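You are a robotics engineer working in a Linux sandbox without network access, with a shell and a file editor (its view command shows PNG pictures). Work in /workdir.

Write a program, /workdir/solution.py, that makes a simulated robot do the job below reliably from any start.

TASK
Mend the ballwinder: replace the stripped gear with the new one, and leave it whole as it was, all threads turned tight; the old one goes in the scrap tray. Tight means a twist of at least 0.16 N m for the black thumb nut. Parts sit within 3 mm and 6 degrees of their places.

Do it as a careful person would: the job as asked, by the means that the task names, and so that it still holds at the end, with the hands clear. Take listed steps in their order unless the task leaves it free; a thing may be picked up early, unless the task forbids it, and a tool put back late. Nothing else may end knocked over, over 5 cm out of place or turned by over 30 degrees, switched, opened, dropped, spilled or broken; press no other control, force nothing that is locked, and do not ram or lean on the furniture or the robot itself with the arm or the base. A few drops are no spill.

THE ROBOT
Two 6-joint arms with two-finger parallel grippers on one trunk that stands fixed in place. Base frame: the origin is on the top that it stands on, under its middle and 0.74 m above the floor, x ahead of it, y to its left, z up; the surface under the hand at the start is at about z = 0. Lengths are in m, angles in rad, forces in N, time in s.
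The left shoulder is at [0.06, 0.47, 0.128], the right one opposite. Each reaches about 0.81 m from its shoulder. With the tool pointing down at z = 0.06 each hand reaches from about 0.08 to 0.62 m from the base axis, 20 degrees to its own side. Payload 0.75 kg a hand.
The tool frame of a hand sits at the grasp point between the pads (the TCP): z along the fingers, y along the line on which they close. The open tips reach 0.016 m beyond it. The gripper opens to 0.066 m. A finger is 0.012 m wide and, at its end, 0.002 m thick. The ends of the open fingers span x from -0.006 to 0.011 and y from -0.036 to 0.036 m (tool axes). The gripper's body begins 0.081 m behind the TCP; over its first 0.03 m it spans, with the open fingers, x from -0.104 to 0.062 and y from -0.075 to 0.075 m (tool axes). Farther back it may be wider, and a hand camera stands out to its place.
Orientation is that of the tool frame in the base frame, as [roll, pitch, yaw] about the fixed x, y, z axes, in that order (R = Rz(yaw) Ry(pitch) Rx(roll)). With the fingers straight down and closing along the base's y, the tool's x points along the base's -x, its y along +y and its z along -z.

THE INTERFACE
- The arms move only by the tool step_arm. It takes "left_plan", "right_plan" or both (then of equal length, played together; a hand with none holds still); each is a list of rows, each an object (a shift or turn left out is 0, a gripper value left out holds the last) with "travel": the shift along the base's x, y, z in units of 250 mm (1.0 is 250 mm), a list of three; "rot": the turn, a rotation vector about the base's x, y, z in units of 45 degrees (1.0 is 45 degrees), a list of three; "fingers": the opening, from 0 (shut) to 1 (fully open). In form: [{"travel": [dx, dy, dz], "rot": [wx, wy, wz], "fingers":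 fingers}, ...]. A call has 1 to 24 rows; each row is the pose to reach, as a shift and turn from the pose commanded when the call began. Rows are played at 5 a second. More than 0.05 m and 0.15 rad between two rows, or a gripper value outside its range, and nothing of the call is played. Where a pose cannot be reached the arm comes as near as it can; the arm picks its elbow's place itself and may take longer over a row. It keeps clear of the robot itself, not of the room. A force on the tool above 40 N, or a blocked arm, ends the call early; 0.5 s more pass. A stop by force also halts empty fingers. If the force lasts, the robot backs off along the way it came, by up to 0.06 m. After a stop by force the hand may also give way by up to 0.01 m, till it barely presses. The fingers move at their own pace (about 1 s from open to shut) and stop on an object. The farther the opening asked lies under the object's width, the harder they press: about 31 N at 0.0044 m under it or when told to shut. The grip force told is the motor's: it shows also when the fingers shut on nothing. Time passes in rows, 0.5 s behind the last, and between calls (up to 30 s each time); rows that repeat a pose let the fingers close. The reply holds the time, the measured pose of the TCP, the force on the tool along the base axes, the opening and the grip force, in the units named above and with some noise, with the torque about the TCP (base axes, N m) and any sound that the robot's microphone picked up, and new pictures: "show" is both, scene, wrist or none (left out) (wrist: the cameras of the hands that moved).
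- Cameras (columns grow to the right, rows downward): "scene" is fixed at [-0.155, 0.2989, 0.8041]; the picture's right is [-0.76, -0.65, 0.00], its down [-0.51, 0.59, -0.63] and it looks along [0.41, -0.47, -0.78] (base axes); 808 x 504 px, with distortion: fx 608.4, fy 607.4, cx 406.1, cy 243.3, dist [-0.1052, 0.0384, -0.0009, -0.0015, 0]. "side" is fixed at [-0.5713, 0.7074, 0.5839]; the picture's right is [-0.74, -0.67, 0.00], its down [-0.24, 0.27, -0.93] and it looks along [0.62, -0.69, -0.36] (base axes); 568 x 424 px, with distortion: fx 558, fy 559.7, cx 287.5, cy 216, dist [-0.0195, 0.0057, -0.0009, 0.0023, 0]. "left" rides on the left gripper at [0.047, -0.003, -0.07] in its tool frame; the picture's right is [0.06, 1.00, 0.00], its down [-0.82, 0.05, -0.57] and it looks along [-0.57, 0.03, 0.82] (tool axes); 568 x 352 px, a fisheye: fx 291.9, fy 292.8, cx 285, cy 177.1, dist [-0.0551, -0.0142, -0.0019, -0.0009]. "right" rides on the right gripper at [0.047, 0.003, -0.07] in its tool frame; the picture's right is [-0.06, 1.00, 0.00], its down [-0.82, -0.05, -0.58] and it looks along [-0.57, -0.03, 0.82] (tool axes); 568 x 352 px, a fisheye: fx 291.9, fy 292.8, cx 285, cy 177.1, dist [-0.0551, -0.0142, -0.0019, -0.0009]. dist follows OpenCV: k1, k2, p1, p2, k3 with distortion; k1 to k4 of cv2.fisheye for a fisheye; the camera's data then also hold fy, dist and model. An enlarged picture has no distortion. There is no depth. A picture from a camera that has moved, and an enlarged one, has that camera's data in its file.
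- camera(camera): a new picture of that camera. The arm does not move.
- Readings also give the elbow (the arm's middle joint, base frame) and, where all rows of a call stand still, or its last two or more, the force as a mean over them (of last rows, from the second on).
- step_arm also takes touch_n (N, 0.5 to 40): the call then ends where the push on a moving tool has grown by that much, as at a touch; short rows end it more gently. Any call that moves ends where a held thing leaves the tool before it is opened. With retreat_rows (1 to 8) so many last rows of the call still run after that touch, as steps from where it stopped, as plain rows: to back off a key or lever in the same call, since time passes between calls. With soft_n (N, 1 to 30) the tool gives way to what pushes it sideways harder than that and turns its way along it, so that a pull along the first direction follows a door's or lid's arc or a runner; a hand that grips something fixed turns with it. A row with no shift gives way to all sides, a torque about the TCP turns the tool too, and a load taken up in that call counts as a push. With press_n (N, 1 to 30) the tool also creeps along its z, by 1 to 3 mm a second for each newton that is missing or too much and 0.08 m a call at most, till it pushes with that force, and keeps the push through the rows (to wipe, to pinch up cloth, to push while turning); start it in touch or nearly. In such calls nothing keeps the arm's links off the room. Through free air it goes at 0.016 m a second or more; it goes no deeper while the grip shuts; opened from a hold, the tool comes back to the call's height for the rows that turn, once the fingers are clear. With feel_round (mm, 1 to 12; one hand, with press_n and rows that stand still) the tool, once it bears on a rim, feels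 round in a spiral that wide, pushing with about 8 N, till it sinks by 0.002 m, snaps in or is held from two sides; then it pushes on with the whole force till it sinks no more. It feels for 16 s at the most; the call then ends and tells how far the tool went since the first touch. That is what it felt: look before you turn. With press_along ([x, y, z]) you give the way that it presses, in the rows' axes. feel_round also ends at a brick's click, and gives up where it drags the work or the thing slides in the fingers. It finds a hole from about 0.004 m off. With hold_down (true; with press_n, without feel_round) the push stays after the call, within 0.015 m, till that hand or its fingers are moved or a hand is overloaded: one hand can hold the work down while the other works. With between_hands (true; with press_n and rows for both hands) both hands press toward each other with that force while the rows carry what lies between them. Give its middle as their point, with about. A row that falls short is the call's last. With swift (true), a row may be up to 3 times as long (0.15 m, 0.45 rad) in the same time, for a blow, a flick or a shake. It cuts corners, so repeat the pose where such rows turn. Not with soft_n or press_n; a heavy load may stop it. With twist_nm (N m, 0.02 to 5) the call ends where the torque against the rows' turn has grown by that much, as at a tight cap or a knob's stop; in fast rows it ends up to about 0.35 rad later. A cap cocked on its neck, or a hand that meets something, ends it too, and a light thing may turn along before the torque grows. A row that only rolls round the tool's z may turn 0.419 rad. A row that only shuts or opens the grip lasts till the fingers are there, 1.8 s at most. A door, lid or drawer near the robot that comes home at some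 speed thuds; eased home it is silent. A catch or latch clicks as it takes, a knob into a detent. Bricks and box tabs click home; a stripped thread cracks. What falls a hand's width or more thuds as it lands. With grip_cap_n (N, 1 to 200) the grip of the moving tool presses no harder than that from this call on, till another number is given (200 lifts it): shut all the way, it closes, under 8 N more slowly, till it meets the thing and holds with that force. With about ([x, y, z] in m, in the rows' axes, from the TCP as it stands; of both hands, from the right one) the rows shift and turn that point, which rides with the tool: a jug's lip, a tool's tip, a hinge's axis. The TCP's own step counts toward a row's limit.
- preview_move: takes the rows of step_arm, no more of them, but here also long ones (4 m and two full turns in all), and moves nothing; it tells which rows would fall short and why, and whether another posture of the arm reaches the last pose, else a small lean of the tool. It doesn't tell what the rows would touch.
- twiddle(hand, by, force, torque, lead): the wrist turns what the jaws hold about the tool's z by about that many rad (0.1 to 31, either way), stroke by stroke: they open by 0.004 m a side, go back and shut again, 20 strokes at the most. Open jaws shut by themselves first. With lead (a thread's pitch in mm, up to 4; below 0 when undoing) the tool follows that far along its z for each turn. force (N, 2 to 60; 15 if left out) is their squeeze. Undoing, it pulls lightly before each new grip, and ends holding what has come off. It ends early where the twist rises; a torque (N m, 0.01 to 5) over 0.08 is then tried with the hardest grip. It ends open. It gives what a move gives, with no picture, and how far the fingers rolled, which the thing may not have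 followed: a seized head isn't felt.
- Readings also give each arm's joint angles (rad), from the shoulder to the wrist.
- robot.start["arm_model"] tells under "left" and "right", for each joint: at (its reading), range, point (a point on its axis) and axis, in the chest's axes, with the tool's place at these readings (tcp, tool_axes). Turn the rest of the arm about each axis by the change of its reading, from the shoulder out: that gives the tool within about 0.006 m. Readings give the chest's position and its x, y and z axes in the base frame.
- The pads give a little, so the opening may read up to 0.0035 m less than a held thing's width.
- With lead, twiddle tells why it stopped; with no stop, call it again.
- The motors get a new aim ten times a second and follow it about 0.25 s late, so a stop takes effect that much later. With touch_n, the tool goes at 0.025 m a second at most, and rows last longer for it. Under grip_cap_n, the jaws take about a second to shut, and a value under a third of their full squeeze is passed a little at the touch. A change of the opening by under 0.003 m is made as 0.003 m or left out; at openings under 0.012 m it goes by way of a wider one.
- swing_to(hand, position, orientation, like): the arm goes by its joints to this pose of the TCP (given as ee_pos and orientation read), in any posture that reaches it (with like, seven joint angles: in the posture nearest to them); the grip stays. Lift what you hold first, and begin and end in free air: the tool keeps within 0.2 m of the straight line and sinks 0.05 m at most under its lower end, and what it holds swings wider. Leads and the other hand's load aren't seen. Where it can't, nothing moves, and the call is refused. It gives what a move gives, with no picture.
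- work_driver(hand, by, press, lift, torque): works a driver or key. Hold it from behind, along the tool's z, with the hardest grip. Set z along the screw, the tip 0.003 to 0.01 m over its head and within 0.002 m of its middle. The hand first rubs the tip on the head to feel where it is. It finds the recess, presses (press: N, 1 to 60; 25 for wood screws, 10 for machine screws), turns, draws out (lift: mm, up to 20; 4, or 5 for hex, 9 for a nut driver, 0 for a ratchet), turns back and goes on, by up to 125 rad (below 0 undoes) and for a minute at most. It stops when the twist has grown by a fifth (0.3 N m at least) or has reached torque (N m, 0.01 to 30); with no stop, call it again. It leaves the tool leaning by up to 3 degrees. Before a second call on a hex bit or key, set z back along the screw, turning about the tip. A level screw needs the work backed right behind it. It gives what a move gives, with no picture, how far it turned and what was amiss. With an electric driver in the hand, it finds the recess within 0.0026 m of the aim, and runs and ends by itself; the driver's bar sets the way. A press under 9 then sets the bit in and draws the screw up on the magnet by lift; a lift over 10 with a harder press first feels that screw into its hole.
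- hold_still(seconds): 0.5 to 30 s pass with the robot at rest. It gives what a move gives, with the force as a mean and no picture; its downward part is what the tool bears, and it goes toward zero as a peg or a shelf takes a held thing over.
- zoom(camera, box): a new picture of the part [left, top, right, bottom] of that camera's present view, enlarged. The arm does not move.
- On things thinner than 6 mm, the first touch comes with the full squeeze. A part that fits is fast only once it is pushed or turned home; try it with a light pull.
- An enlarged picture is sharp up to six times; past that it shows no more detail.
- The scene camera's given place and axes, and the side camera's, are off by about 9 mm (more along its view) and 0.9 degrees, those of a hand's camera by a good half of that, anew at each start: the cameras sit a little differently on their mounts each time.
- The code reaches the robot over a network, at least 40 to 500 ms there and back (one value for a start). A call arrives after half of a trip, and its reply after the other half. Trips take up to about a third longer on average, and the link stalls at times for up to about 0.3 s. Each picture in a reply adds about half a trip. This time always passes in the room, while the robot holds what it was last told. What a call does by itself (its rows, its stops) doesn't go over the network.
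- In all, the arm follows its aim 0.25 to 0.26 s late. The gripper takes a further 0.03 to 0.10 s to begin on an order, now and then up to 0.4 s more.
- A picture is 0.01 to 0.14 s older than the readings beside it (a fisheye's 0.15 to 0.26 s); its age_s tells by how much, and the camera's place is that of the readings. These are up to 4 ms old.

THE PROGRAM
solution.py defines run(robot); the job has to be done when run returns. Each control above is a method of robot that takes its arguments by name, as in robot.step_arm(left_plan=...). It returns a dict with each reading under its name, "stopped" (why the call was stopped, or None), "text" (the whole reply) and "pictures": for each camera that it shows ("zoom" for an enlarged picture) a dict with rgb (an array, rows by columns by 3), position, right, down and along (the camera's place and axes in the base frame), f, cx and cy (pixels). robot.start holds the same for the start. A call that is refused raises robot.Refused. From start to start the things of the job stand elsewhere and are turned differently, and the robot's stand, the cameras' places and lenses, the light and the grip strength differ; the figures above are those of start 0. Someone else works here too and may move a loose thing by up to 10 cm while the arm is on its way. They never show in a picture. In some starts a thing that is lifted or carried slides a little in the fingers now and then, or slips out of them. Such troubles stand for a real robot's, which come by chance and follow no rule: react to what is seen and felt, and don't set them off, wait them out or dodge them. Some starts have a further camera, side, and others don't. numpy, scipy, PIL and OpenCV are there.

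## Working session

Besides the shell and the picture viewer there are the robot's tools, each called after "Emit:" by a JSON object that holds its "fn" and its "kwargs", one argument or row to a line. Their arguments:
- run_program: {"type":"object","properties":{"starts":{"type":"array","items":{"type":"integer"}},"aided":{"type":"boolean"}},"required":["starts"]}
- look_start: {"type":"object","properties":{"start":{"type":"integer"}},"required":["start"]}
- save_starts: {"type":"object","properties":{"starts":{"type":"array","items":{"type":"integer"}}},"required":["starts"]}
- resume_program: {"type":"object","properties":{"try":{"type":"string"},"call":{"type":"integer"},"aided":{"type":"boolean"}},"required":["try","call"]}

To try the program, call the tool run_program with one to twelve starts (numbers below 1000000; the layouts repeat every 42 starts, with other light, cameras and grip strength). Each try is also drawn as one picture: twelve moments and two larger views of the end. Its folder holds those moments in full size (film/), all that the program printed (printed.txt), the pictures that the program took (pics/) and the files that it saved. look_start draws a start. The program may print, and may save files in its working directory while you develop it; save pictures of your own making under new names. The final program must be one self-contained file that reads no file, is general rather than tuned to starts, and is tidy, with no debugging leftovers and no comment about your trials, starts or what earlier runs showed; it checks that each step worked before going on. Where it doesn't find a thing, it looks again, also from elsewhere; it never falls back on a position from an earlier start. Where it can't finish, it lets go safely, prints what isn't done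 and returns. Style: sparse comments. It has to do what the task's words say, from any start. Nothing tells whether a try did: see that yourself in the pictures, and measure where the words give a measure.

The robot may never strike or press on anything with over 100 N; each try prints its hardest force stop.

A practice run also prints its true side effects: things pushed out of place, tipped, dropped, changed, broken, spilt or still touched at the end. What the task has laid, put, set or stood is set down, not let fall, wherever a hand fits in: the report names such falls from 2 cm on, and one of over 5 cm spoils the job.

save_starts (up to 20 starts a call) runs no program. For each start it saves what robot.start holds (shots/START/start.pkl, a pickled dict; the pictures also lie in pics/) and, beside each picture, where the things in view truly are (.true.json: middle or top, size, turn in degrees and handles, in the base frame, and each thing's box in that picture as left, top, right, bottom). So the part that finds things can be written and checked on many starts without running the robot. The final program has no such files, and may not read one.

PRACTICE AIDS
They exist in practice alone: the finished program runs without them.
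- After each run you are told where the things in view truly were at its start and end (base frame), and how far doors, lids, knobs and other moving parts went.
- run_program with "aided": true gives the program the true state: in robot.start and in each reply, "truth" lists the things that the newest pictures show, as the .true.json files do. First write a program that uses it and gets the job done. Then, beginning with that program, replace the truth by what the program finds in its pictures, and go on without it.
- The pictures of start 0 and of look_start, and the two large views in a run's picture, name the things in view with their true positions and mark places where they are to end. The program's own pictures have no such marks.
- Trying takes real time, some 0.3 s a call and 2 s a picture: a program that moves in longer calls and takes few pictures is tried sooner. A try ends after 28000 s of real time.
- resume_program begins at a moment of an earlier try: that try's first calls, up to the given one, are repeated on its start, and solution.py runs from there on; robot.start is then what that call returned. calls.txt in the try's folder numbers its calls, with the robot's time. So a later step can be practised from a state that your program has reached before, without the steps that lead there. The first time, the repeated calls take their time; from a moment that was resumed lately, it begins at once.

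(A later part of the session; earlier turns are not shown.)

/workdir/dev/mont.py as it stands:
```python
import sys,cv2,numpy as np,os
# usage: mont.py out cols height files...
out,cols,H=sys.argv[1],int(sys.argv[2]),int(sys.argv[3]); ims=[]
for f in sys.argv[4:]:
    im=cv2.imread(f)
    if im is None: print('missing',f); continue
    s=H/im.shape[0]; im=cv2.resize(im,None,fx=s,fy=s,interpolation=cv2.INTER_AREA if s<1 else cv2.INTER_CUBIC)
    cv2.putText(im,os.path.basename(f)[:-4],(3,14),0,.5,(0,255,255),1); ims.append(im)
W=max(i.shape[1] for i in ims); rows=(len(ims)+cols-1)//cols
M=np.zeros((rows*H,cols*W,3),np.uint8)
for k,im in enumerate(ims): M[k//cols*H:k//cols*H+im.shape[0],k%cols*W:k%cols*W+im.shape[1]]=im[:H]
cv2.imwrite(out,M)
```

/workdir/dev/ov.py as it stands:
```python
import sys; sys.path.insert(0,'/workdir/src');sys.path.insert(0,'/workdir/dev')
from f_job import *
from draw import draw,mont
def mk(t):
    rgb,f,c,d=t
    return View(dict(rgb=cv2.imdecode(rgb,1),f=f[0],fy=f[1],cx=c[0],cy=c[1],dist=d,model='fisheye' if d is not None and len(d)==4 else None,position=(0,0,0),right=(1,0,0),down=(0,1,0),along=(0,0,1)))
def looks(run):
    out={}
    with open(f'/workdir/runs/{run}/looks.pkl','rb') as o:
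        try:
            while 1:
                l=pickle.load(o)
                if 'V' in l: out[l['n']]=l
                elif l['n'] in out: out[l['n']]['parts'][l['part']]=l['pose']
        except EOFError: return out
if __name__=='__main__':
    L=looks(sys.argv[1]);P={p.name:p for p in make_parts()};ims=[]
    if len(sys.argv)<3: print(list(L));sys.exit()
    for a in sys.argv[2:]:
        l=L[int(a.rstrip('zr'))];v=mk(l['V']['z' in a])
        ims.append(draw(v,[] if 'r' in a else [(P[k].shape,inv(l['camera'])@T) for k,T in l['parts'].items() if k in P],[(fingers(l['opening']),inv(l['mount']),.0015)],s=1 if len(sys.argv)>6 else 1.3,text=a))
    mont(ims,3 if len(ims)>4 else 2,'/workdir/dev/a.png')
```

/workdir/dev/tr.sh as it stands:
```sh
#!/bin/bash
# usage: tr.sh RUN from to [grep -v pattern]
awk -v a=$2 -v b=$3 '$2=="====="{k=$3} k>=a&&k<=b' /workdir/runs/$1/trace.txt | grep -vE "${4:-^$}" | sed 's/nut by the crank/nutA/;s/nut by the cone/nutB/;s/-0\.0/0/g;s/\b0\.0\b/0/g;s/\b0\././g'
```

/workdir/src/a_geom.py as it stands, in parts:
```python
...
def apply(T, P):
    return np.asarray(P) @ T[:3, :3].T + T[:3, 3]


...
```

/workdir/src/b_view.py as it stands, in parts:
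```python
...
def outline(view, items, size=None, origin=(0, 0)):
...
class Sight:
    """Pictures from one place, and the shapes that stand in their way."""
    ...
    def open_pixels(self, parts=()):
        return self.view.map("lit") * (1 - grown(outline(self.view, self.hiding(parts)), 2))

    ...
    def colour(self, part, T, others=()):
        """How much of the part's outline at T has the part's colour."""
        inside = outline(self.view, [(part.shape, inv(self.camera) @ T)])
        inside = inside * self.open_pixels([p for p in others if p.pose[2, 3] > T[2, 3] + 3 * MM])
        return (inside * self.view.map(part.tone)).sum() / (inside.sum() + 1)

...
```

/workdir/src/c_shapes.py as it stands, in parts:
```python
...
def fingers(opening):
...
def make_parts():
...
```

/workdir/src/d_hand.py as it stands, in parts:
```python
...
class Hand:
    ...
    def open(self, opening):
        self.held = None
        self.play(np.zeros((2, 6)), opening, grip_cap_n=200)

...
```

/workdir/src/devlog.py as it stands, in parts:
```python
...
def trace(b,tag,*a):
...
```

Emit:
{"fn": "run_program", "kwargs": {
  "starts": [1,2,3,22,12,25,17,35],
  "aided": true
}}

```text
start 1: the program ran to its end; ended at 1642 s after 1225 calls; force stops 0; side effects: none; picture: runs/028_start1/film.png
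truly, at the start (base frame, m): large drive gear middle [0.14, 0.097, 0.035], turned -90.0 degrees; spindle pinion middle [0.14, 0.009, 0.035], turned -90.0 degrees; new gear middle [0.078, -0.241, 0.01], turned -66.0 degrees; bridge plate middle [0.14, 0.05, 0.042], turned -90.0 degrees; black thumb nut middle [0.14, 0.15, 0.052], turned -90.0 degrees; black thumb nut middle [0.14, -0.05, 0.052], turned -90.0 degrees; ballwinder crank middle [0.119, 0.097, 0.073], turned -90.0 degrees; winding cone middle [0.14, 0.009, 0.094], turned -90.0 degrees; stripped gear middle [0.14, 0.041, 0.028], turned -90.0 degrees; scrap tray top [0.221, -0.237, 0.004], turned -95.0 degrees; leaflet middle [0.446, -0.018, 0.133], turned -74.0 degrees; scrap tray middle [0.221, -0.237, 0.013], turned -95.0 degrees; ballwinder base middle [0.14, 0.05, 0.029], turned -90.0 degrees
truly, at the end (base frame, m): large drive gear middle [0.136, 0.088, 0.035], turned -92.0 degrees; spindle pinion middle [0.134, 0.0, 0.035], turned -92.0 degrees; new gear middle [0.135, 0.032, 0.028], turned -67.0 degrees; bridge plate middle [0.135, 0.04, 0.042], turned -91.0 degrees; black thumb nut middle [0.137, 0.141, 0.052], turned -119.0 degrees; black thumb nut middle [0.133, -0.059, 0.052], turned 7.0 degrees; ballwinder crank middle [0.116, 0.088, 0.073], turned -91.0 degrees; winding cone middle [0.134, 0.0, 0.094], turned 29.0 degrees; stripped gear middle [0.229, -0.233, 0.014], turned -155.0 degrees; scrap tray top [0.221, -0.237, 0.004], turned -95.0 degrees; scrap tray middle [0.221, -0.237, 0.013], turned -95.0 degrees; ballwinder base middle [0.135, 0.041, 0.029], turned -91.0 degrees; leaflet middle [0.446, -0.018, 0.133], turned -74.0 degrees
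ALL DONE
real 2329

start 2: the program ran to its end; ended at 765 s after 473 calls; force stops 0; side effects: none; picture: runs/028_start2/film.png
truly, at the start (base frame, m): large drive gear middle [0.14, 0.097, 0.035], turned -90.0 degrees; spindle pinion middle [0.14, 0.009, 0.035], turned -90.0 degrees; new gear middle [0.046, -0.149, 0.01], turned -136.0 degrees; bridge plate middle [0.14, 0.05, 0.042], turned -90.0 degrees; black thumb nut middle [0.14, 0.15, 0.052], turned -90.0 degrees; black thumb nut middle [0.14, -0.05, 0.052], turned -90.0 degrees; ballwinder crank middle [0.119, 0.097, 0.073], turned -90.0 degrees; winding cone middle [0.14, 0.009, 0.094], turned -90.0 degrees; stripped gear middle [0.14, 0.041, 0.028], turned -90.0 degrees; scrap tray top [0.227, -0.246, 0.004], turned -122.0 degrees; leaflet middle [0.405, 0.084, 0.133], turned -79.0 degrees; scrap tray middle [0.227, -0.246, 0.013], turned -122.0 degrees; ballwinder base middle [0.14, 0.05, 0.029], turned -90.0 degrees
truly, at the end (base frame, m): large drive gear middle [0.138, 0.092, 0.035], turned -91.0 degrees; spindle pinion middle [0.137, 0.004, 0.035], turned -91.0 degrees; new gear middle [0.046, -0.149, 0.01], turned -136.0 degrees; bridge plate middle [0.237, 0.092, 0.003], turned -90.0 degrees; black thumb nut middle [0.119, 0.216, 0.008], turned -93.0 degrees; black thumb nut middle [0.137, -0.122, 0.008], turned -130.0 degrees; ballwinder crank middle [0.174, 0.174, 0.026], turned -2.0 degrees; winding cone middle [0.256, -0.074, 0.045], turned 14.0 degrees; stripped gear middle [0.138, 0.036, 0.028], turned -91.0 degrees; scrap tray top [0.227, -0.246, 0.004], turned -122.0 degrees; ballwinder base middle [0.138, 0.045, 0.029], turned -91.0 degrees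; leaflet middle [0.405, 0.084, 0.133], turned -79.0 degrees; scrap tray middle [0.227, -0.246, 0.013], turned -122.0 degrees
FAILED in 5 take off the bridge Slipped()
real 1066

start 3: the program ran to its end; ended at 1405 s after 1103 calls; force stops 0; side effects: none; picture: runs/028_start3/film.png
truly, at the start (base frame, m): large drive gear middle [0.14, 0.097, 0.035], turned -90.0 degrees; spindle pinion middle [0.14, 0.009, 0.035], turned -90.0 degrees; new gear middle [0.034, -0.158, 0.01], turned -20.0 degrees; bridge plate middle [0.14, 0.05, 0.042], turned -90.0 degrees; black thumb nut middle [0.14, 0.15, 0.052], turned -90.0 degrees; black thumb nut middle [0.14, -0.05, 0.052], turned -90.0 degrees; ballwinder crank middle [0.119, 0.097, 0.073], turned -90.0 degrees; winding cone middle [0.14, 0.009, 0.094], turned -90.0 degrees; stripped gear middle [0.14, 0.041, 0.028], turned -90.0 degrees; scrap tray top [0.172, -0.243, 0.004], turned -173.0 degrees; leaflet middle [0.394, 0.01, 0.133], turned -103.0 degrees; scrap tray middle [0.172, -0.243, 0.013], turned -173.0 degrees; ballwinder base middle [0.14, 0.05, 0.029], turned -90.0 degrees
truly, at the end (base frame, m): large drive gear middle [0.138, 0.095, 0.035], turned -91.0 degrees; spindle pinion middle [0.137, 0.007, 0.035], turned -90.0 degrees; new gear middle [0.138, 0.04, 0.028], turned 32.0 degrees; bridge plate middle [0.138, 0.048, 0.042], turned -90.0 degrees; black thumb nut middle [0.138, 0.148, 0.052], turned -99.0 degrees; black thumb nut middle [0.137, -0.052, 0.052], turned -113.0 degrees; ballwinder crank middle [0.117, 0.095, 0.073], turned -91.0 degrees; winding cone middle [0.137, 0.007, 0.094], turned 14.0 degrees; stripped gear middle [0.176, -0.24, 0.014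], turned -114.0 degrees; scrap tray top [0.172, -0.243, 0.004], turned -173.0 degrees; scrap tray middle [0.172, -0.243, 0.013], turned -173.0 degrees; ballwinder base middle [0.138, 0.048, 0.029], turned -90.0 degrees; leaflet middle [0.394, 0.01, 0.133], turned -103.0 degrees
ALL DONE
real 2017

start 22: the program ran to its end; ended at 19 s after 18 calls; force stops 0; side effects: none; picture: runs/028_start22/film.png
truly, at the start (base frame, m): large drive gear middle [0.11, -0.147, 0.035], turned 90.0 degrees; spindle pinion middle [0.11, -0.059, 0.035], turned 90.0 degrees; new gear middle [0.162, 0.06, 0.01], turned 35.0 degrees; bridge plate middle [0.11, -0.1, 0.042], turned 90.0 degrees; black thumb nut middle [0.11, -0.2, 0.052], turned 90.0 degrees; black thumb nut middle [0.11, 0.0, 0.052], turned 90.0 degrees; ballwinder crank middle [0.131, -0.147, 0.073], turned 90.0 degrees; winding cone middle [0.11, -0.059, 0.094], turned 90.0 degrees; stripped gear middle [0.11, -0.091, 0.028], turned 90.0 degrees; scrap tray top [0.209, 0.235, 0.004], turned 73.0 degrees; ballwinder base middle [0.11, -0.1, 0.029], turned 90.0 degrees; scrap tray middle [0.209, 0.235, 0.013], turned 73.0 degrees
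truly, at the end (base frame, m): large drive gear middle [0.11, -0.147, 0.035], turned 90.0 degrees; spindle pinion middle [0.11, -0.059, 0.035], turned 90.0 degrees; new gear middle [0.162, 0.06, 0.01], turned 35.0 degrees; bridge plate middle [0.11, -0.1, 0.042], turned 90.0 degrees; black thumb nut middle [0.11, -0.2, 0.052], turned 90.0 degrees; black thumb nut middle [0.11, 0.0, 0.052], turned 90.0 degrees; ballwinder crank middle [0.131, -0.147, 0.073], turned 90.0 degrees; winding cone middle [0.11, -0.059, 0.094], turned 90.0 degrees; stripped gear middle [0.11, -0.091, 0.028], turned 90.0 degrees; scrap tray top [0.209, 0.235, 0.004], turned 73.0 degrees; ballwinder base middle [0.11, -0.1, 0.029], turned 90.0 degrees; scrap tray middle [0.209, 0.235, 0.013], turned 73.0 degrees; leaflet middle [-0.193, -0.06, 0.133], turned 94.0 degrees
FAILED in 0 survey the table Trouble("the left arm can't reach there")
real 31

start 12: the program ran to its end; ended at 1598 s after 1109 calls; force stops 0; side effects: none; picture: runs/028_start12/film.png
truly, at the start (base frame, m): large drive gear middle [0.14, 0.097, 0.035], turned -90.0 degrees; spindle pinion middle [0.14, 0.009, 0.035], turned -90.0 degrees; new gear middle [-0.002, -0.089, 0.01], turned -161.0 degrees; bridge plate middle [0.14, 0.05, 0.042], turned -90.0 degrees; black thumb nut middle [0.14, 0.15, 0.052], turned -90.0 degrees; black thumb nut middle [0.14, -0.05, 0.052], turned -90.0 degrees; ballwinder crank middle [0.119, 0.097, 0.073], turned -90.0 degrees; winding cone middle [0.14, 0.009, 0.094], turned -90.0 degrees; stripped gear middle [0.14, 0.041, 0.028], turned -90.0 degrees; scrap tray top [0.305, -0.284, 0.004], turned -105.0 degrees; leaflet middle [0.36, 0.124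, 0.133], turned -73.0 degrees; scrap tray middle [0.305, -0.284, 0.013], turned -105.0 degrees; ballwinder base middle [0.14, 0.05, 0.029], turned -90.0 degrees
truly, at the end (base frame, m): large drive gear middle [0.135, 0.084, 0.035], turned -94.0 degrees; spindle pinion middle [0.131, -0.004, 0.035], turned -93.0 degrees; new gear middle [0.133, 0.028, 0.028], turned 66.0 degrees; bridge plate middle [0.133, 0.036, 0.042], turned -92.0 degrees; black thumb nut middle [0.137, 0.137, 0.052], turned -118.0 degrees; black thumb nut middle [0.129, -0.063, 0.052], turned -117.0 degrees; ballwinder crank middle [0.114, 0.085, 0.073], turned -92.0 degrees; winding cone middle [0.082, -0.205, 0.019], turned -4.0 degrees; stripped gear middle [0.311, -0.294, 0.014], turned 171.0 degrees; scrap tray top [0.305, -0.284, 0.004], turned -105.0 degrees; leaflet middle [0.36, 0.124, 0.133], turned -73.0 degrees; scrap tray middle [0.305, -0.284, 0.013], turned -105.0 degrees; ballwinder base middle [0.133, 0.037, 0.029], turned -92.0 degrees
FAILED in 12 fit the cone Trouble('the cone is nowhere to be seen')
real 2141

start 25: the program ran to its end; ended at 1119 s after 1102 calls; force stops 0; side effects: none; picture: runs/028_start25/film.png
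truly, at the start (base frame, m): large drive gear middle [0.14, 0.097, 0.035], turned -90.0 degrees; spindle pinion middle [0.14, 0.009, 0.035], turned -90.0 degrees; new gear middle [0.034, 0.112, 0.01], turned 25.0 degrees; bridge plate middle [0.14, 0.05, 0.042], turned -90.0 degrees; black thumb nut middle [0.14, 0.15, 0.052], turned -90.0 degrees; black thumb nut middle [0.14, -0.05, 0.052], turned -90.0 degrees; ballwinder crank middle [0.119, 0.097, 0.073], turned -90.0 degrees; winding cone middle [0.14, 0.009, 0.094], turned -90.0 degrees; stripped gear middle [0.14, 0.041, 0.028], turned -90.0 degrees; scrap tray top [0.226, -0.256, 0.004], turned -111.0 degrees; leaflet middle [0.393, 0.133, 0.133], turned -104.0 degrees; ballwinder base middle [0.14, 0.05, 0.029], turned -90.0 degrees; scrap tray middle [0.226, -0.256, 0.013], turned -111.0 degrees
truly, at the end (base frame, m): large drive gear middle [0.139, 0.092, 0.035], turned -91.0 degrees; spindle pinion middle [0.137, 0.005, 0.035], turned -91.0 degrees; new gear middle [0.137, 0.036, 0.028], turned -112.0 degrees; bridge plate middle [0.137, 0.045, 0.042], turned -91.0 degrees; black thumb nut middle [0.139, 0.146, 0.052], turned -120.0 degrees; black thumb nut middle [0.135, -0.054, 0.052], turned -104.0 degrees; ballwinder crank middle [0.118, 0.093, 0.073], turned -91.0 degrees; winding cone middle [0.137, 0.005, 0.094], turned 44.0 degrees; stripped gear middle [0.229, -0.261, 0.014], turned 170.0 degrees; scrap tray top [0.226, -0.256, 0.004], turned -111.0 degrees; scrap tray middle [0.226, -0.256, 0.013], turned -111.0 degrees; leaflet middle [0.393, 0.133, 0.133], turned -104.0 degrees; ballwinder base middle [0.137, 0.046, 0.029], turned -91.0 degrees
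ALL DONE
real 1747

start 17: the program ran to its end; ended at 225 s after 200 calls; force stops 0; side effects: wool base is still touched; picture: runs/028_start17/film.png
truly, at the start (base frame, m): large drive gear middle [0.14, 0.097, 0.035], turned -90.0 degrees; spindle pinion middle [0.14, 0.009, 0.035], turned -90.0 degrees; new gear middle [0.263, -0.09, 0.01], turned -81.0 degrees; bridge plate middle [0.14, 0.05, 0.042], turned -90.0 degrees; black thumb nut middle [0.14, 0.15, 0.052], turned -90.0 degrees; black thumb nut middle [0.14, -0.05, 0.052], turned -90.0 degrees; ballwinder crank middle [0.119, 0.097, 0.073], turned -90.0 degrees; winding cone middle [0.14, 0.009, 0.094], turned -90.0 degrees; stripped gear middle [0.14, 0.041, 0.028], turned -90.0 degrees; scrap tray top [0.119, -0.282, 0.004], turned -81.0 degrees; leaflet middle [0.43, -0.038, 0.133], turned -85.0 degrees; ballwinder base middle [0.14, 0.05, 0.029], turned -90.0 degrees; scrap tray middle [0.119, -0.282, 0.013], turned -81.0 degrees
truly, at the end (base frame, m): large drive gear middle [0.139, 0.092, 0.035], turned -92.0 degrees; spindle pinion middle [0.137, 0.004, 0.035], turned -76.0 degrees; new gear middle [0.263, -0.09, 0.01], turned -81.0 degrees; bridge plate middle [0.138, 0.045, 0.042], turned -91.0 degrees; black thumb nut middle [0.14, 0.145, 0.052], turned -91.0 degrees; black thumb nut middle [0.164, -0.031, 0.026], turned -36.0 degrees; ballwinder crank middle [0.118, 0.092, 0.073], turned -92.0 degrees; winding cone middle [0.144, -0.139, 0.045], turned 30.0 degrees; stripped gear middle [0.137, 0.036, 0.028], turned -91.0 degrees; scrap tray top [0.119, -0.282, 0.004], turned -81.0 degrees; ballwinder base middle [0.138, 0.045, 0.029], turned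 -91.0 degrees; scrap tray middle [0.119, -0.282, 0.013], turned -81.0 degrees; leaflet middle [0.43, -0.038, 0.133], turned -85.0 degrees
FAILED in 2 take off the nut by the cone Slipped()
real 364

start 35: the program ran to its end; ended at 18 s after 18 calls; force stops 0; side effects: none; picture: runs/028_start35/film.png
truly, at the start (base frame, m): large drive gear middle [0.11, -0.147, 0.035], turned 90.0 degrees; spindle pinion middle [0.11, -0.059, 0.035], turned 90.0 degrees; new gear middle [0.249, -0.006, 0.01], turned 31.0 degrees; bridge plate middle [0.11, -0.1, 0.042], turned 90.0 degrees; black thumb nut middle [0.11, -0.2, 0.052], turned 90.0 degrees; black thumb nut middle [0.11, 0.0, 0.052], turned 90.0 degrees; ballwinder crank middle [0.131, -0.147, 0.073], turned 90.0 degrees; winding cone middle [0.11, -0.059, 0.094], turned 90.0 degrees; stripped gear middle [0.11, -0.091, 0.028], turned 90.0 degrees; scrap tray top [0.047, 0.232, 0.004], turned -147.0 degrees; ballwinder base middle [0.11, -0.1, 0.029], turned 90.0 degrees
truly, at the end (base frame, m): large drive gear middle [0.11, -0.147, 0.035], turned 90.0 degrees; spindle pinion middle [0.11, -0.059, 0.035], turned 90.0 degrees; new gear middle [0.249, -0.006, 0.01], turned 31.0 degrees; bridge plate middle [0.11, -0.1, 0.042], turned 90.0 degrees; black thumb nut middle [0.11, -0.2, 0.052], turned 90.0 degrees; black thumb nut middle [0.11, 0.0, 0.052], turned 90.0 degrees; ballwinder crank middle [0.131, -0.147, 0.073], turned 90.0 degrees; winding cone middle [0.11, -0.059, 0.094], turned 90.0 degrees; stripped gear middle [0.11, -0.091, 0.028], turned 90.0 degrees; scrap tray top [0.047, 0.232, 0.004], turned -147.0 degrees; ballwinder base middle [0.11, -0.1, 0.029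], turned 90.0 degrees; scrap tray middle [0.047, 0.232, 0.013], turned -147.0 degrees; leaflet middle [-0.205, -0.034, 0.133], turned 82.0 degrees
FAILED in 0 survey the table Trouble("the left arm can't reach there")
real 34
```

```bash
cd /workdir; for s in 2 17; do echo "--- $s"; dev/tr.sh 028_start$s 0 14 ' look ' | grep -B14 FAILED | cut -c1-170; done; echo --- 12; dev/tr.sh 028_start12 1 1 ' look ' | tail -14 | cut -c1-150;  dev/tr.sh 028_start12 12 12 ' look ' | head -8 | cut -c1-150; for s in 1 3 12 25; do echo "--- $s"; grep '!!' runs/028_start$s/trace.txt | grep -v 'torque grew' | cut -c1-150;grep -c UNSEEN runs/028_start$s/trace.txt; done; grep SNAP runs/028_start1/trace.txt | head -1
```

```text
--- 2
456 hand shut l tip [.6 -.3 39.9] ax [-.2 -.3] roll -.2 F [0 -1.6 2.6] Tz .01 op 27.5
456 hand up l tip [.6 -.3 39.9] ax [-.2 -.3] roll -.2 F [0 -1.6 2.6] Tz .01 op 27.5
457 hand up l tip [.4 -.1 42.5] ax [-.2 .1] roll -.2 F [.4 -.6 -5.6] Tz .01 op 27.5
458 hand up l tip [.4 .2 47.1] ax [-.2 .1] roll -.2 F [-.4 .5 -5.3] Tz 02 op 27.5
459 hand up l tip [.9 .2 51.4] ax [-.2 .1] roll -.2 F [.3 -.7 -4.4] Tz .00 op 27.5
460 hand up l tip [1.2 .3 56.1] ax [-.2 .1] roll -.2 F [-.3 -1.2 -4.8] Tz .03 op 27.5
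461 hand up l tip [.5 0 60.5] ax [-.2 .1] roll -.2 F [.2 -1.2 -5.0] Tz .03 op 27.5
462 hand up l tip [1.4 .4 65.5] ax [-.2 .2] roll -.2 F [1.3 -.5 -5.7] Tz .02 op 27.5
463 hand up l tip [.3 -.3 70.9] ax [-.2 .1] roll -.2 F [-.1 -1.3 -4.7] Tz .02 op 27.5
467 locate bridge [0 -.8 -.5 -.2 0 -.1] .83 .98 True true-est [-.8 -.6 .6] tilt 0
467 place bridge [232.0 96.0] -90 21
467 route left [232.0 93.6 57.8] roll -.4 lack 0 z [102.3 57.8]
472 locate bridge [0 .4 .2 0 0 .1] .82 .95 True true-est [-1.4 -1.6 1.7] tilt 1
473 !! step_arm stopped in row 4 (left hand): the held thing left the tool
473 FAILED in remove
--- 17
148 hand wound h=3.6 r tip [99.7 .4 52.1] ax [.1 .3] roll -2.1 F [-.2 3.5 .3] Tz .00 op 34.6
153 locate nutB [-.1 0 .7 0 0 0] .81 .71 True true-est [0 -.1 -.6] tilt 0
156 hand wound h=4.3 r tip [101.0 0 52.2] ax [.1 -.2] roll -2.1 F [0 .7 -1.8] Tz 02 op 33.4
161 locate nutB [-.1 0 .7 0 0 0] .65 .70 True true-est [-0 -.2 -.3] tilt 0
164 hand wound h=5.0 r tip [100.8 .6 53.6] ax [0 -.2] roll -2.1 F [-.5 1.4 -1.6] Tz 01 op 34.2
169 locate nutB [-.1 0 .7 0 -.1 0] .68 .70 True true-est [-1 -1.1 -1.1] tilt 0
172 hand wound h=5.8 r tip [100.4 .7 52.8] ax [.2 0] roll -2.1 F [-.1 3.6 .1] Tz .02 op 33.8
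177 locate nutB [-.1 -.1 .7 0 0 0] .65 .70 True true-est [-0 -1.2 -.7] tilt 0
180 hand wound h=6.4 r tip [100.2 .5 54.3] ax [0 -.1] roll -2.1 F [.5 1.9 -1.8] Tz 01 op 34.2
185 locate nutB [0 .1 .3 0 0 0] .63 .71 True true-est [.2 -1.2 -1] tilt 0
189 hand wound h=6.7 r tip [100.0 -.4 57.0] ax [.1 .4] roll -2.1 F [.3 4.5 -1.3] Tz .04 op 33.4
194 locate nutB [-.1 0 .1 0 -.1 0] .11 .03 False true-est [-24.5 27.5 -33.1] tilt 180
199 hand wound h=6.7 r tip [101.6 -.1 52.1] ax [-.2 -.4] roll 0 F [1.0 7.1 -.7] Tz 03 op 34.2
200 hand shut r tip [102.6 -.3 52.0] ax [-.2 -.6] roll 0 F [.1 .1 -.9] Tz 03 op 5.3
200 FAILED  16, in drive
--- 12
56 hand up r tip [42.6 0 120.3] ax [.1 -.6] roll -2.2 F [-1.3 -1.3 -3.4] Tz .02 op 25.7
57 hand up r tip [42.6 .1 123.6] ax [.1 -.8] roll -2.2 F [.3 -.5 -3.7] Tz 02 op 25.7
58 hand up r tip [42.0 0 128.6] ax [.1 -.8] roll -2.2 F [.2 -1.2 -3.9] Tz 03 op 25.7
59 hand up r tip [41.0 .2 135.3] ax [.1 -.6] roll -2.2 F [-.5 -1.8 -2.9] Tz 03 op 25.7
63 route left [140.0 291.4 250.0] roll -.2 lack 0 z [104.8 250.0]
68 locate cone [-.4 2.1 1.8 1.1 -.3 0] .72 .98 True true-est [1.1 -.4 -2.1] tilt 2
68 place cone [152.0 -152.0] -90 39
68 route right [153.3 -148.8 119.5] roll 0 lack 0 z [167.6 159.5]
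73 locate cone [-.3 -.6 -1.7 -1.3 1.0 0] .65 .98 True true-est [-.4 .1 -1.2] tilt 2
74   sink [1.0 -1.9 10.4 -.7 0 -.2] [.2 .8 3.4]
75   sink [1.0 -2.4 4.6 -.7 0 -.2] [.4 .9 1.9]
76   sink [.2 -1.3 1.7 -.6 0 .2] [-.2 -.1 7.9]
77   sink [.2 -.9 1.7 -.5 .1 .1] [-1.0 -2.2 13.9]
82 locate cone [0 -.1 -1.2 .2 -.1 0] .72 .99 True true-est [-1.5 -0 -.5] tilt 0
1054 ===== 12 fit the cone t=1527 real=2076
1054 route left [140.0 291.4 250.0] roll -.2 lack 0 z [115.9 250.0]
1056 route right [152.8 -150.2 138.5] roll 0 lack 0 z [252.7 138.5]
1061 locate cone [-9.1 31.7 1.1 -.3 -.1 0] .04 .00 False true-est [91 -51.8 -27.6] tilt 100
1067 route right [119.9 -218.1 200.0] roll 0 lack 0 z [202.1 200.0]
1072 spot cone [90.5 -238.6 0] .98 .35 true-est [-28.8 -4.1 -26] tilt 100
1072 route right [209.9 -218.1 200.0] roll 0 lack 0 z [203.9 200.0]
1077 route right [119.9 -68.1 200.0] roll 0 lack 0 z [200.2 200.0]
--- 1
62 !! step_arm heard: pop
274 !! step_arm heard: pop
1121 !! step_arm heard: snap
1211 !! step_arm heard: snap
0
--- 3
62 !! step_arm heard: pop
266 !! step_arm heard: pop
1016 !! step_arm heard: snap
1090 !! step_arm heard: snap
0
--- 12
56 !! step_arm heard: pop
256 !! step_arm heard: pop
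1044 !! step_arm heard: snap
0
--- 25
67 !! step_arm heard: pop
267 !! step_arm heard: pop
1023 !! step_arm heard: snap
1090 !! step_arm heard: snap
0
1121 hand SNAP True h=-0.8 ['stopped', 'text', 't', 'left_ee_pos', 'left_orientation', 'left_force', 'left_wrist_torque', 'left_opening', 'left_finger_force', 'left_joint angles', 'left_elbow', 'right_ee_pos', 'right_orientation', 'right_force', 'right_wrist_torque', 'right_opening', 'right_finger_force', 'right_joint angles', 'right_elbow', "left joints allow a turn about the tool's z of", 'chest position', 'chest axes', 'heard', 'truth', 'pictures'] l tip [-46.7 1.0 51.3] ax [3.1 -0.1] roll -1.8 F [-0.8 2.9 24.2] Tz 0.01 op 18.6
```

```bash
cd /workdir && sed -n '186,196p' runs/028_start17/calls.txt | cut -c1-200; grep -E "route|place|=====" runs/028_start12/trace.txt | grep -E "right|place" | cut -c1-110; cd dev; python - <<'E'
from ov import *
L=looks('028_start12');P={p.name:p for p in make_parts()}
o=[]
for n,l in L.items():
    if 'cone' not in l['parts'] or n<80: continue
    s=Sight([mk(l['V'][0])],l['camera'],[(fingers(l['opening']),inv(l['mount']),.0015)])
    T=l['parts']['cone'];m=outline(s.view,[(P['cone'].shape,inv(s.camera)@T)])*s.open_pixels()
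    if m.sum()>300: o.append('%d:%.1f'%(n,s.colour(P['cone'],T)))
print(*o)
E
```

```text
186 210.0 s step_arm
187 210.8 s step_arm
188 211.5 s step_arm
189 212.3 s step_arm
190 215.7 s step_arm
191 217.7 s step_arm
192 218.8 s hold_still
193 218.8 s camera
194 218.9 s zoom
195 220.3 s step_arm
196 221.1 s step_arm
23 route right [159.5 -59.9 200.0] roll 0.0 lack 0 z [266.2 200.0]
28 route right [140.0 -291.4 250.0] roll 0.2 lack 0 z [195.5 250.0]
38 route right [151.1 0.5 187.0] roll -2.2 lack 0 z [249.7 187.0]
68 place cone [152.0 -152.0] -90 39
68 route right [153.3 -148.8 119.5] roll 0.0 lack 0 z [167.6 159.5]
83 route right [149.2 -53.8 108.6] roll 0.0 lack 0 z [128.6 128.6]
207 place nut by the cone [80.0 -128.0] -92 31
207 route right [82.1 -127.8 56.3] roll -1.4 lack 0 z [92.8 76.3]
225 route right [146.5 -36.7 88.1] roll -2.5 lack 0 z [60.1 88.1]
263 route right [140.0 -291.4 250.0] roll 0.2 lack 0 z [93.8 250.0]
409 place nut by the crank [128.0 208.0] -91 32
454 place bridge [232.0 8.0] -91 18
478 route right [142.8 33.2 87.0] roll 0.2 lack 1 z [252.2 87.0]
511 route right [318.4 -300.9 61.5] roll -0.6 lack 0 z [101.5 101.5]
531 route right [3.9 -98.0 69.1] roll 2.4 lack 0 z [92.5 92.5]
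555 route right [142.2 33.2 87.3] roll 0.5 lack 0 z [197.0 197.0]
595 route right [140.0 -291.4 250.0] roll 0.2 lack 0 z [78.0 250.0]
799 route right [83.2 -126.4 64.9] roll -1.5 lack 0 z [254.3 64.9]
821 route right [142.3 -56.6 120.3] roll 0.2 lack 0 z [37.7 120.3]
985 route right [140.0 -291.4 250.0] roll 0.2 lack 0 z [83.4 250.0]
1056 route right [152.8 -150.2 138.5] roll 0.0 lack 0 z [252.7 138.5]
1067 route right [119.9 -218.1 200.0] roll 0.0 lack 0 z [202.1 200.0]
1072 route right [209.9 -218.1 200.0] roll 0.0 lack 0 z [203.9 200.0]
1077 route right [119.9 -68.1 200.0] roll 0.0 lack 0 z [200.2 200.0]
1082 route right [209.9 -68.1 200.0] roll 0.0 lack 0 z [201.1 200.0]
1087 route right [140.0 -291.4 250.0] roll 0.2 lack 0 z [197.2 250.0]
82:1.0 212:1.0 224:1.0 230:1.0 240:0.0 244:0.1 295:0.9 299:0.9 303:0.9 398:0.9 409:0.9 432:0.9 436:0.9 441:0.9 454:0.9 537:0.0 541:0.0 555:0.0 602:0.2 607:0.2 611:0.3 626:0.6 631:0.6 640:0.5 648:0.4 655:0.3 681:0.1 684:0.1 690:0.4 702:0.8 804:0.0 809:0.0 814:0.0 821:0.0 879:0.0 887:0.0 895:0.0 903:0.0 911:0.0 918:0.0 927:0.0 937:0.0 944:0.0 956:0.0 968:0.0 1016:0.0 1019:0.0 1026:0.3 1061:0.0 1065:0.0 1072:0.9 1082:0.7
```

```bash
cd /workdir && dev/tr.sh 028_start12 6 7 'sink|hand up' | sed -n '12,36p' | cut -c1-130; python dev/ov.py 028_start12 516 537 541 555 && cp dev/a.png dev/b.png; python dev/ov.py 028_start17 177z 185z 194z 194; python dev/mont.py dev/c.png 2 700 dev/b.png dev/a.png
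```

```text
511 look r [0 -.2 .1 -.1 -.1 0] [0 .2 0] .79
511 locate stripped gear [.1 .1 .3 0 -.7 -.2] .70 .89 True true-est [-.2 .4 -.2] tilt 1
511 route right [318.4 -300.9 61.5] roll -.6 lack 0 z [101.5 101.5]
517 look r no winder
517 locate stripped gear [-.1 0 .2 0 .2 -.1] .76 .88 True true-est [1.6 -1.6 -3.4] tilt 1
530 look r no winder
530 locate stripped gear [.6 0 -.2 0 .1 0] .99 .86 True true-est [2.1 -2.2 -2.7] tilt 0
531 ===== 7 fit the new gear t=777 real=1059
531 route right [3.9 -98.0 69.1] roll 2.4 lack 0 z [92.5 92.5]
537 look r no winder
537 locate new gear [.8 2.4 .1 0 -.2 .4] .93 .90 True true-est [-.1 -2 -.1] tilt 0
541 look r no winder
541 locate new gear [.1 .1 .2 .1 -.1 0] .92 .89 True true-est [-0 -2.1 -.3] tilt 0
545 look r no winder
545 locate new gear [-.1 -.4 -.2 0 -.1 0] .93 .88 True true-est [-.4 -2 -.1] tilt 0
550 hand round r tip [135.7 -136.0 2.5] ax [-.1 -.3] roll 2.4 F [-.5 -.4 -2.3] Tz .03 op 58.1
551 hand shut r tip [135.6 -136.1 2.6] ax [-.2 -.2] roll 2.4 F [-.6 -.6 .7] Tz .01 op 37.4
555 look r no winder
555 locate new gear [-.1 -.2 .2 .1 .1 -4.0] .93 .88 True true-est [-.6 -1.6 -.6] tilt 0
555 route right [142.2 33.2 87.3] roll .5 lack 0 z [197.0 197.0]
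561 look r [-.4 0 -.3 0 0 0] [.1 0 0] .81
561 locate new gear [0 -.1 .1 0 0 -.1] .89 .88 True true-est [.2 .4 -.7] tilt 0
565 look r [-.1 .1 -.1 .1 0 0] [.1 -.1 0] .80
565 locate new gear [0 0 0 0 0 0] .86 .88 True true-est [-.3 -0 -.4] tilt 0
578 look r [.1 .2 -.3 .1 0 0] [0 -.1 0] .71Traceback (most recent call last):
  File "/workdir/dev/ov.py", line 20, in <module>
    l=L[int(a.rstrip('zr'))];v=mk(l['V']['z' in a])
      ~^^^^^^^^^^^^^^^^^^^^^
KeyError: 516
```

View /workdir/dev/c.png

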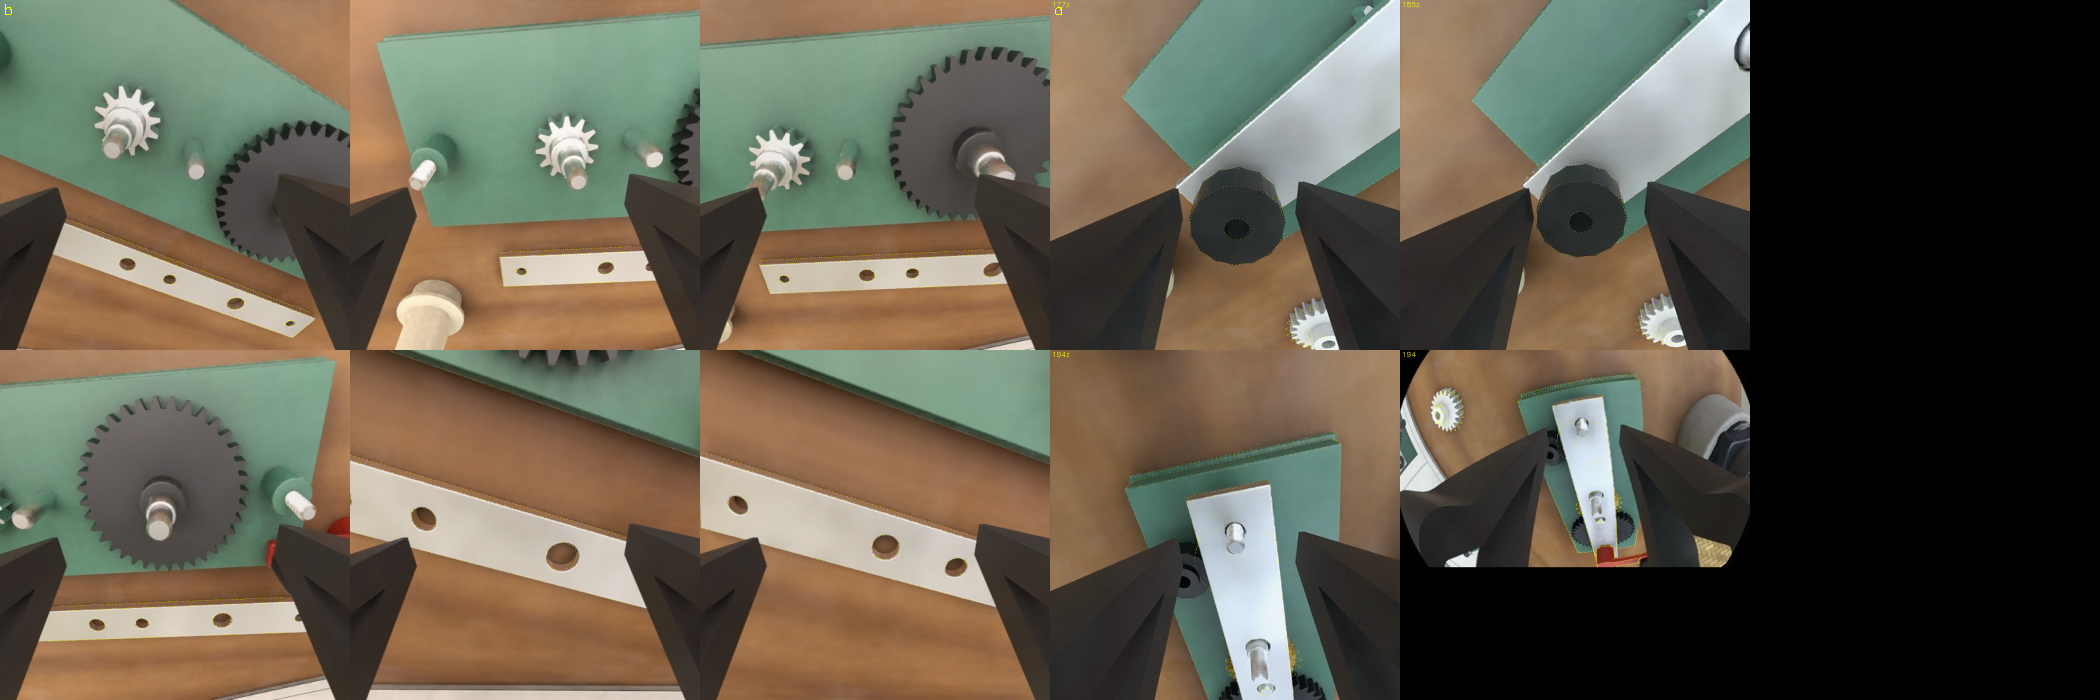

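```bash
cd /workdir/dev && python - <<'E'
from ov import *
L=looks('028_start17')
for n in (169,177,185,194): print(n,f(L[n]['reading'][:3,3]*1e3),f(L[n]['reading'][:3,2]/DEG),L[n]['opening'])
E
cd ..; python dev/ov.py 028_start12 511 537 555 804; ls runs/028_start12/film; sed -n '478p;511p;531p;537p' runs/028_start12/calls.txt
```

```text
169 [134.8 -55.1 70.8] [-3.3 -1.3 -57.2] 0.0338
177 [133.4 -55.7 69.7] [-2.3 -0.6 -57.2] 0.0342
185 [133.9 -53.8 74.7] [-2.6 -0.4 -57.2] 0.0334
194 [130.4 -54.0 80.4] [-1.4 0.7 -57.3] 0.0342
00_0s.png
01_42s.png
02_92s.png
03_152s.png
04_242s.png
05_380s.png
06_581s.png
07_716s.png
08_883s.png
09_1090s.png
10_1344s.png
11_1598s.png
478 705.5 s step_arm
511 746.0 s zoom
531 776.8 s step_arm
537 791.6 s zoom
```

View /workdir/dev/a.png

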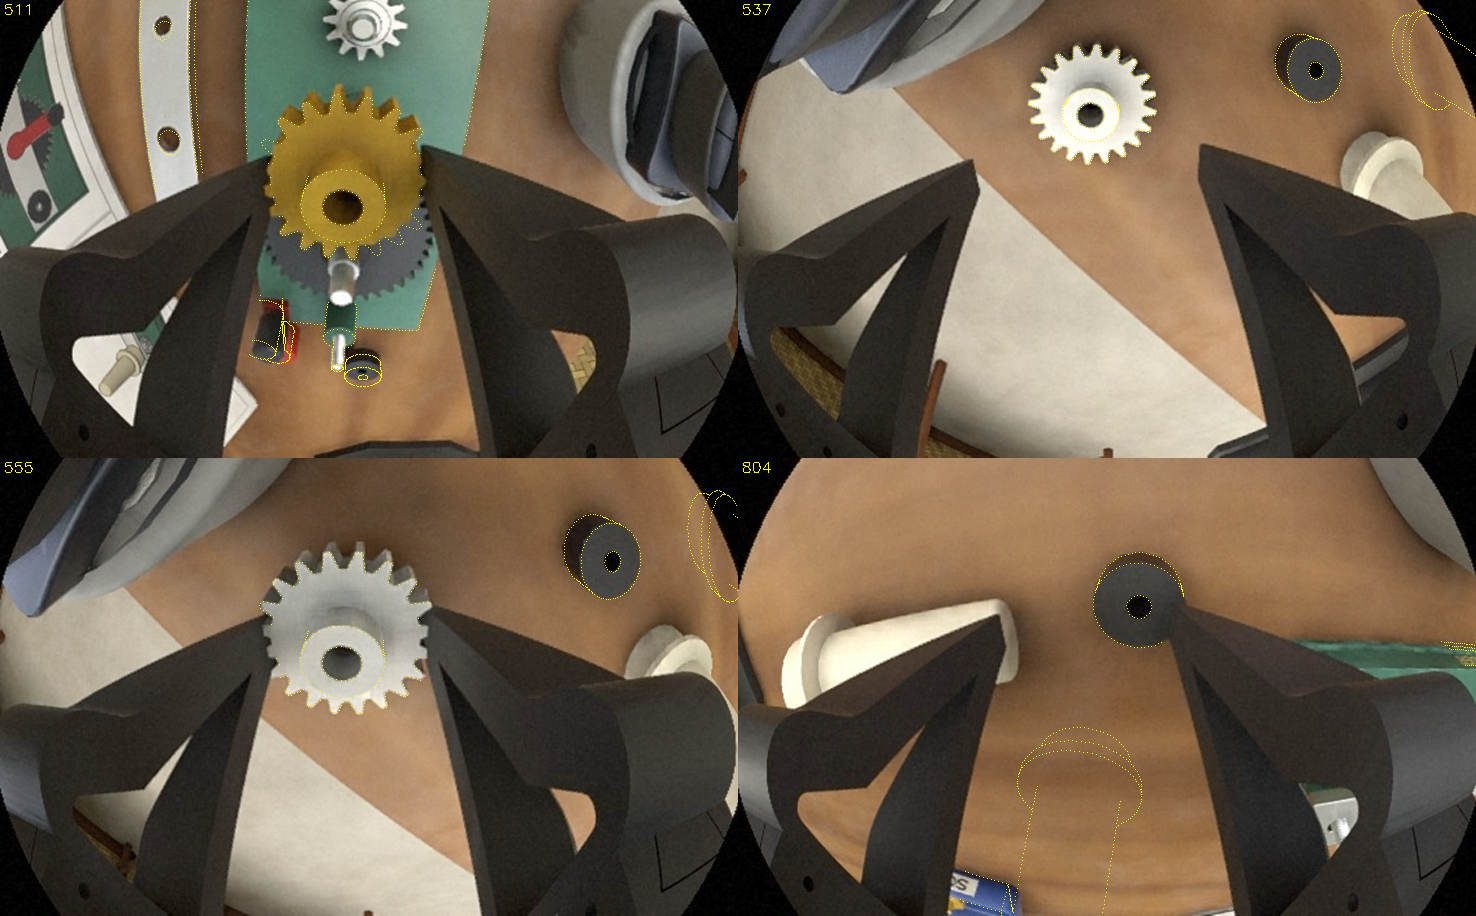

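```bash
cd /workdir/dev && cat > drift.py <<'E'
from ov import *
import re
for run in sys.argv[1:]:
    L=looks(run);out=[];prev=None
    for line in open(f'/workdir/runs/{run}/trace.txt'):
        w=line.split()
        if len(w)<2: continue
        if w[1]=='=====':
            if out: print(run,name,*out)
            out=[];prev=None;name=w[2]
        if 'wound' in line: prev=np.array(re.search(r'tip \[(.*?)\]',line)[1].split(),float);k=int(w[0])-lastlook
        elif w[1]=='look':
            lastlook=int(w[0])
            if prev is not None:
                l=L[int(w[0])];tip=apply(inv(l['W'])@l['camera']@inv(l['mount']),(.0025,0,.016))*1e3
                out.append('%d(%.0f %.0f %.0f)'%(k,*(tip-prev)));prev=None
    if out: print(run,name,*out)
E
python drift.py 028_start17 028_start1 028_start25 028_start12 | sed 's/-0\b/0/g'
```

```text
028_start17 2 0(-2 2 1) 3(0 0 0) 3(-2 1 0) 3(-1 0 2) 0(0 0 -1) 4(0 0 -2) 3(0 0 -2) 3(-1 1 0) 3(-1 0 0) 3(-2 0 4) 4(1 0 7)
028_start1 2 5(-2 1 1) 3(-1 -1 2) 5(-3 0 -2) 2(-1 0 1) 3(-2 -1 1) 4(0 -1 -1) 3(-2 -1 3) 3(0 0 1) 3(-2 1 3) 3(-1 0 0) 3(3 -2 1) 2(-5 1 28)
028_start1 4 4(1 0 0) 0(0 0 -1) 3(0 0 -1) 3(0 0 -1) 3(-1 2 -2) 2(0 -1 -1) 3(1 0 0) 2(1 -1 -2) 2(1 0 0) 3(1 1 0) 2(-1 1 2) 4(0 0 28)
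028_start1 9 3(0 -1 -2) 2(0 1 -2) 2(-1 0 -2) 3(0 0 0) 2(0 0 -1) 3(0 0 0) 2(1 0 -2) 2(0 0 0) 3(-2 3 0) 5(1 0 0)
028_start1 10 3(-2 1 3) 3(-1 0 -1) 3(0 2 -1) 3(-1 0 1) 4(-1 2 0) 3(1 0 -1) 3(0 0 1) 3(0 1 1) 3(-1 1 1) 4(0 2 0) 3(2 0 1) 2(0 0 0)
028_start25 2 5(0 0 0) 0(-1 0 3) 3(-1 1 3) 3(0 0 1) 0(0 1 1) 3(1 0 0) 4(0 0 2) 0(-1 0 0) 5(-1 0 0) 5(0 0 2) 0(3 -1 1) 5(3 -1 24)
028_start25 4 4(-1 0 -1) 0(1 2 1) 3(0 -1 -1) 0(0 -1 0) 3(1 1 0) 4(0 0 1) 0(1 0 0) 3(1 0 0) 0(-2 -1 -1) 3(1 1 0) 2(-3 -1 -1) 3(1 1 25)
028_start25 9 2(0 -1 0) 2(0 0 -2) 3(0 0 -1) 0(0 -1 1) 3(1 -1 -1) 0(-2 0 0) 3(-1 1 0) 3(0 -2 -1) 2(-2 -3 -1) 3(0 1 -1)
028_start25 10 3(-3 1 1) 2(0 -1 0) 3(-1 0 2) 0(1 -1 -2) 4(-1 0 -1) 3(-1 0 0) 0(0 1 1) 3(0 0 2) 3(-1 0 0) 3(1 0 0) 5(1 -1 0)
028_start12 2 0(0 1 1) 0(-2 -1 1) 3(0 0 -1) 3(0 -1 0) 5(-1 -2 1) 4(0 -1 1) 4(0 -1 1) 0(1 -1 2) 4(0 1 1) 3(-1 1 1) 3(2 -2 5) 5(4 0 24)
028_start12 4 3(0 0 -1) 3(0 0 -1) 3(0 1 0) 3(1 1 1) 3(-1 -1 1) 3(0 1 -1) 2(0 -1 -1) 2(1 1 1) 3(1 1 -1) 3(-1 -1 -2) 2(-2 0 1) 2(3 0 27)
028_start12 9 2(-1 -2 -1) 3(-1 0 -2) 2(0 -1 -1) 3(-1 1 -2) 2(-1 0 -1) 0(1 1 0) 3(1 0 0) 3(-1 1 -1) 3(1 -2 0) 5(-2 1 0)
028_start12 10 3(0 1 -3) 3(-2 0 4) 3(-1 3 -1) 3(-3 3 -1) 2(-2 1 3) 4(-1 2 2) 5(-1 2 2) 2(1 0 -1) 5(-1 2 0) 3(1 -6 0) 5(1 1 -1)
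```

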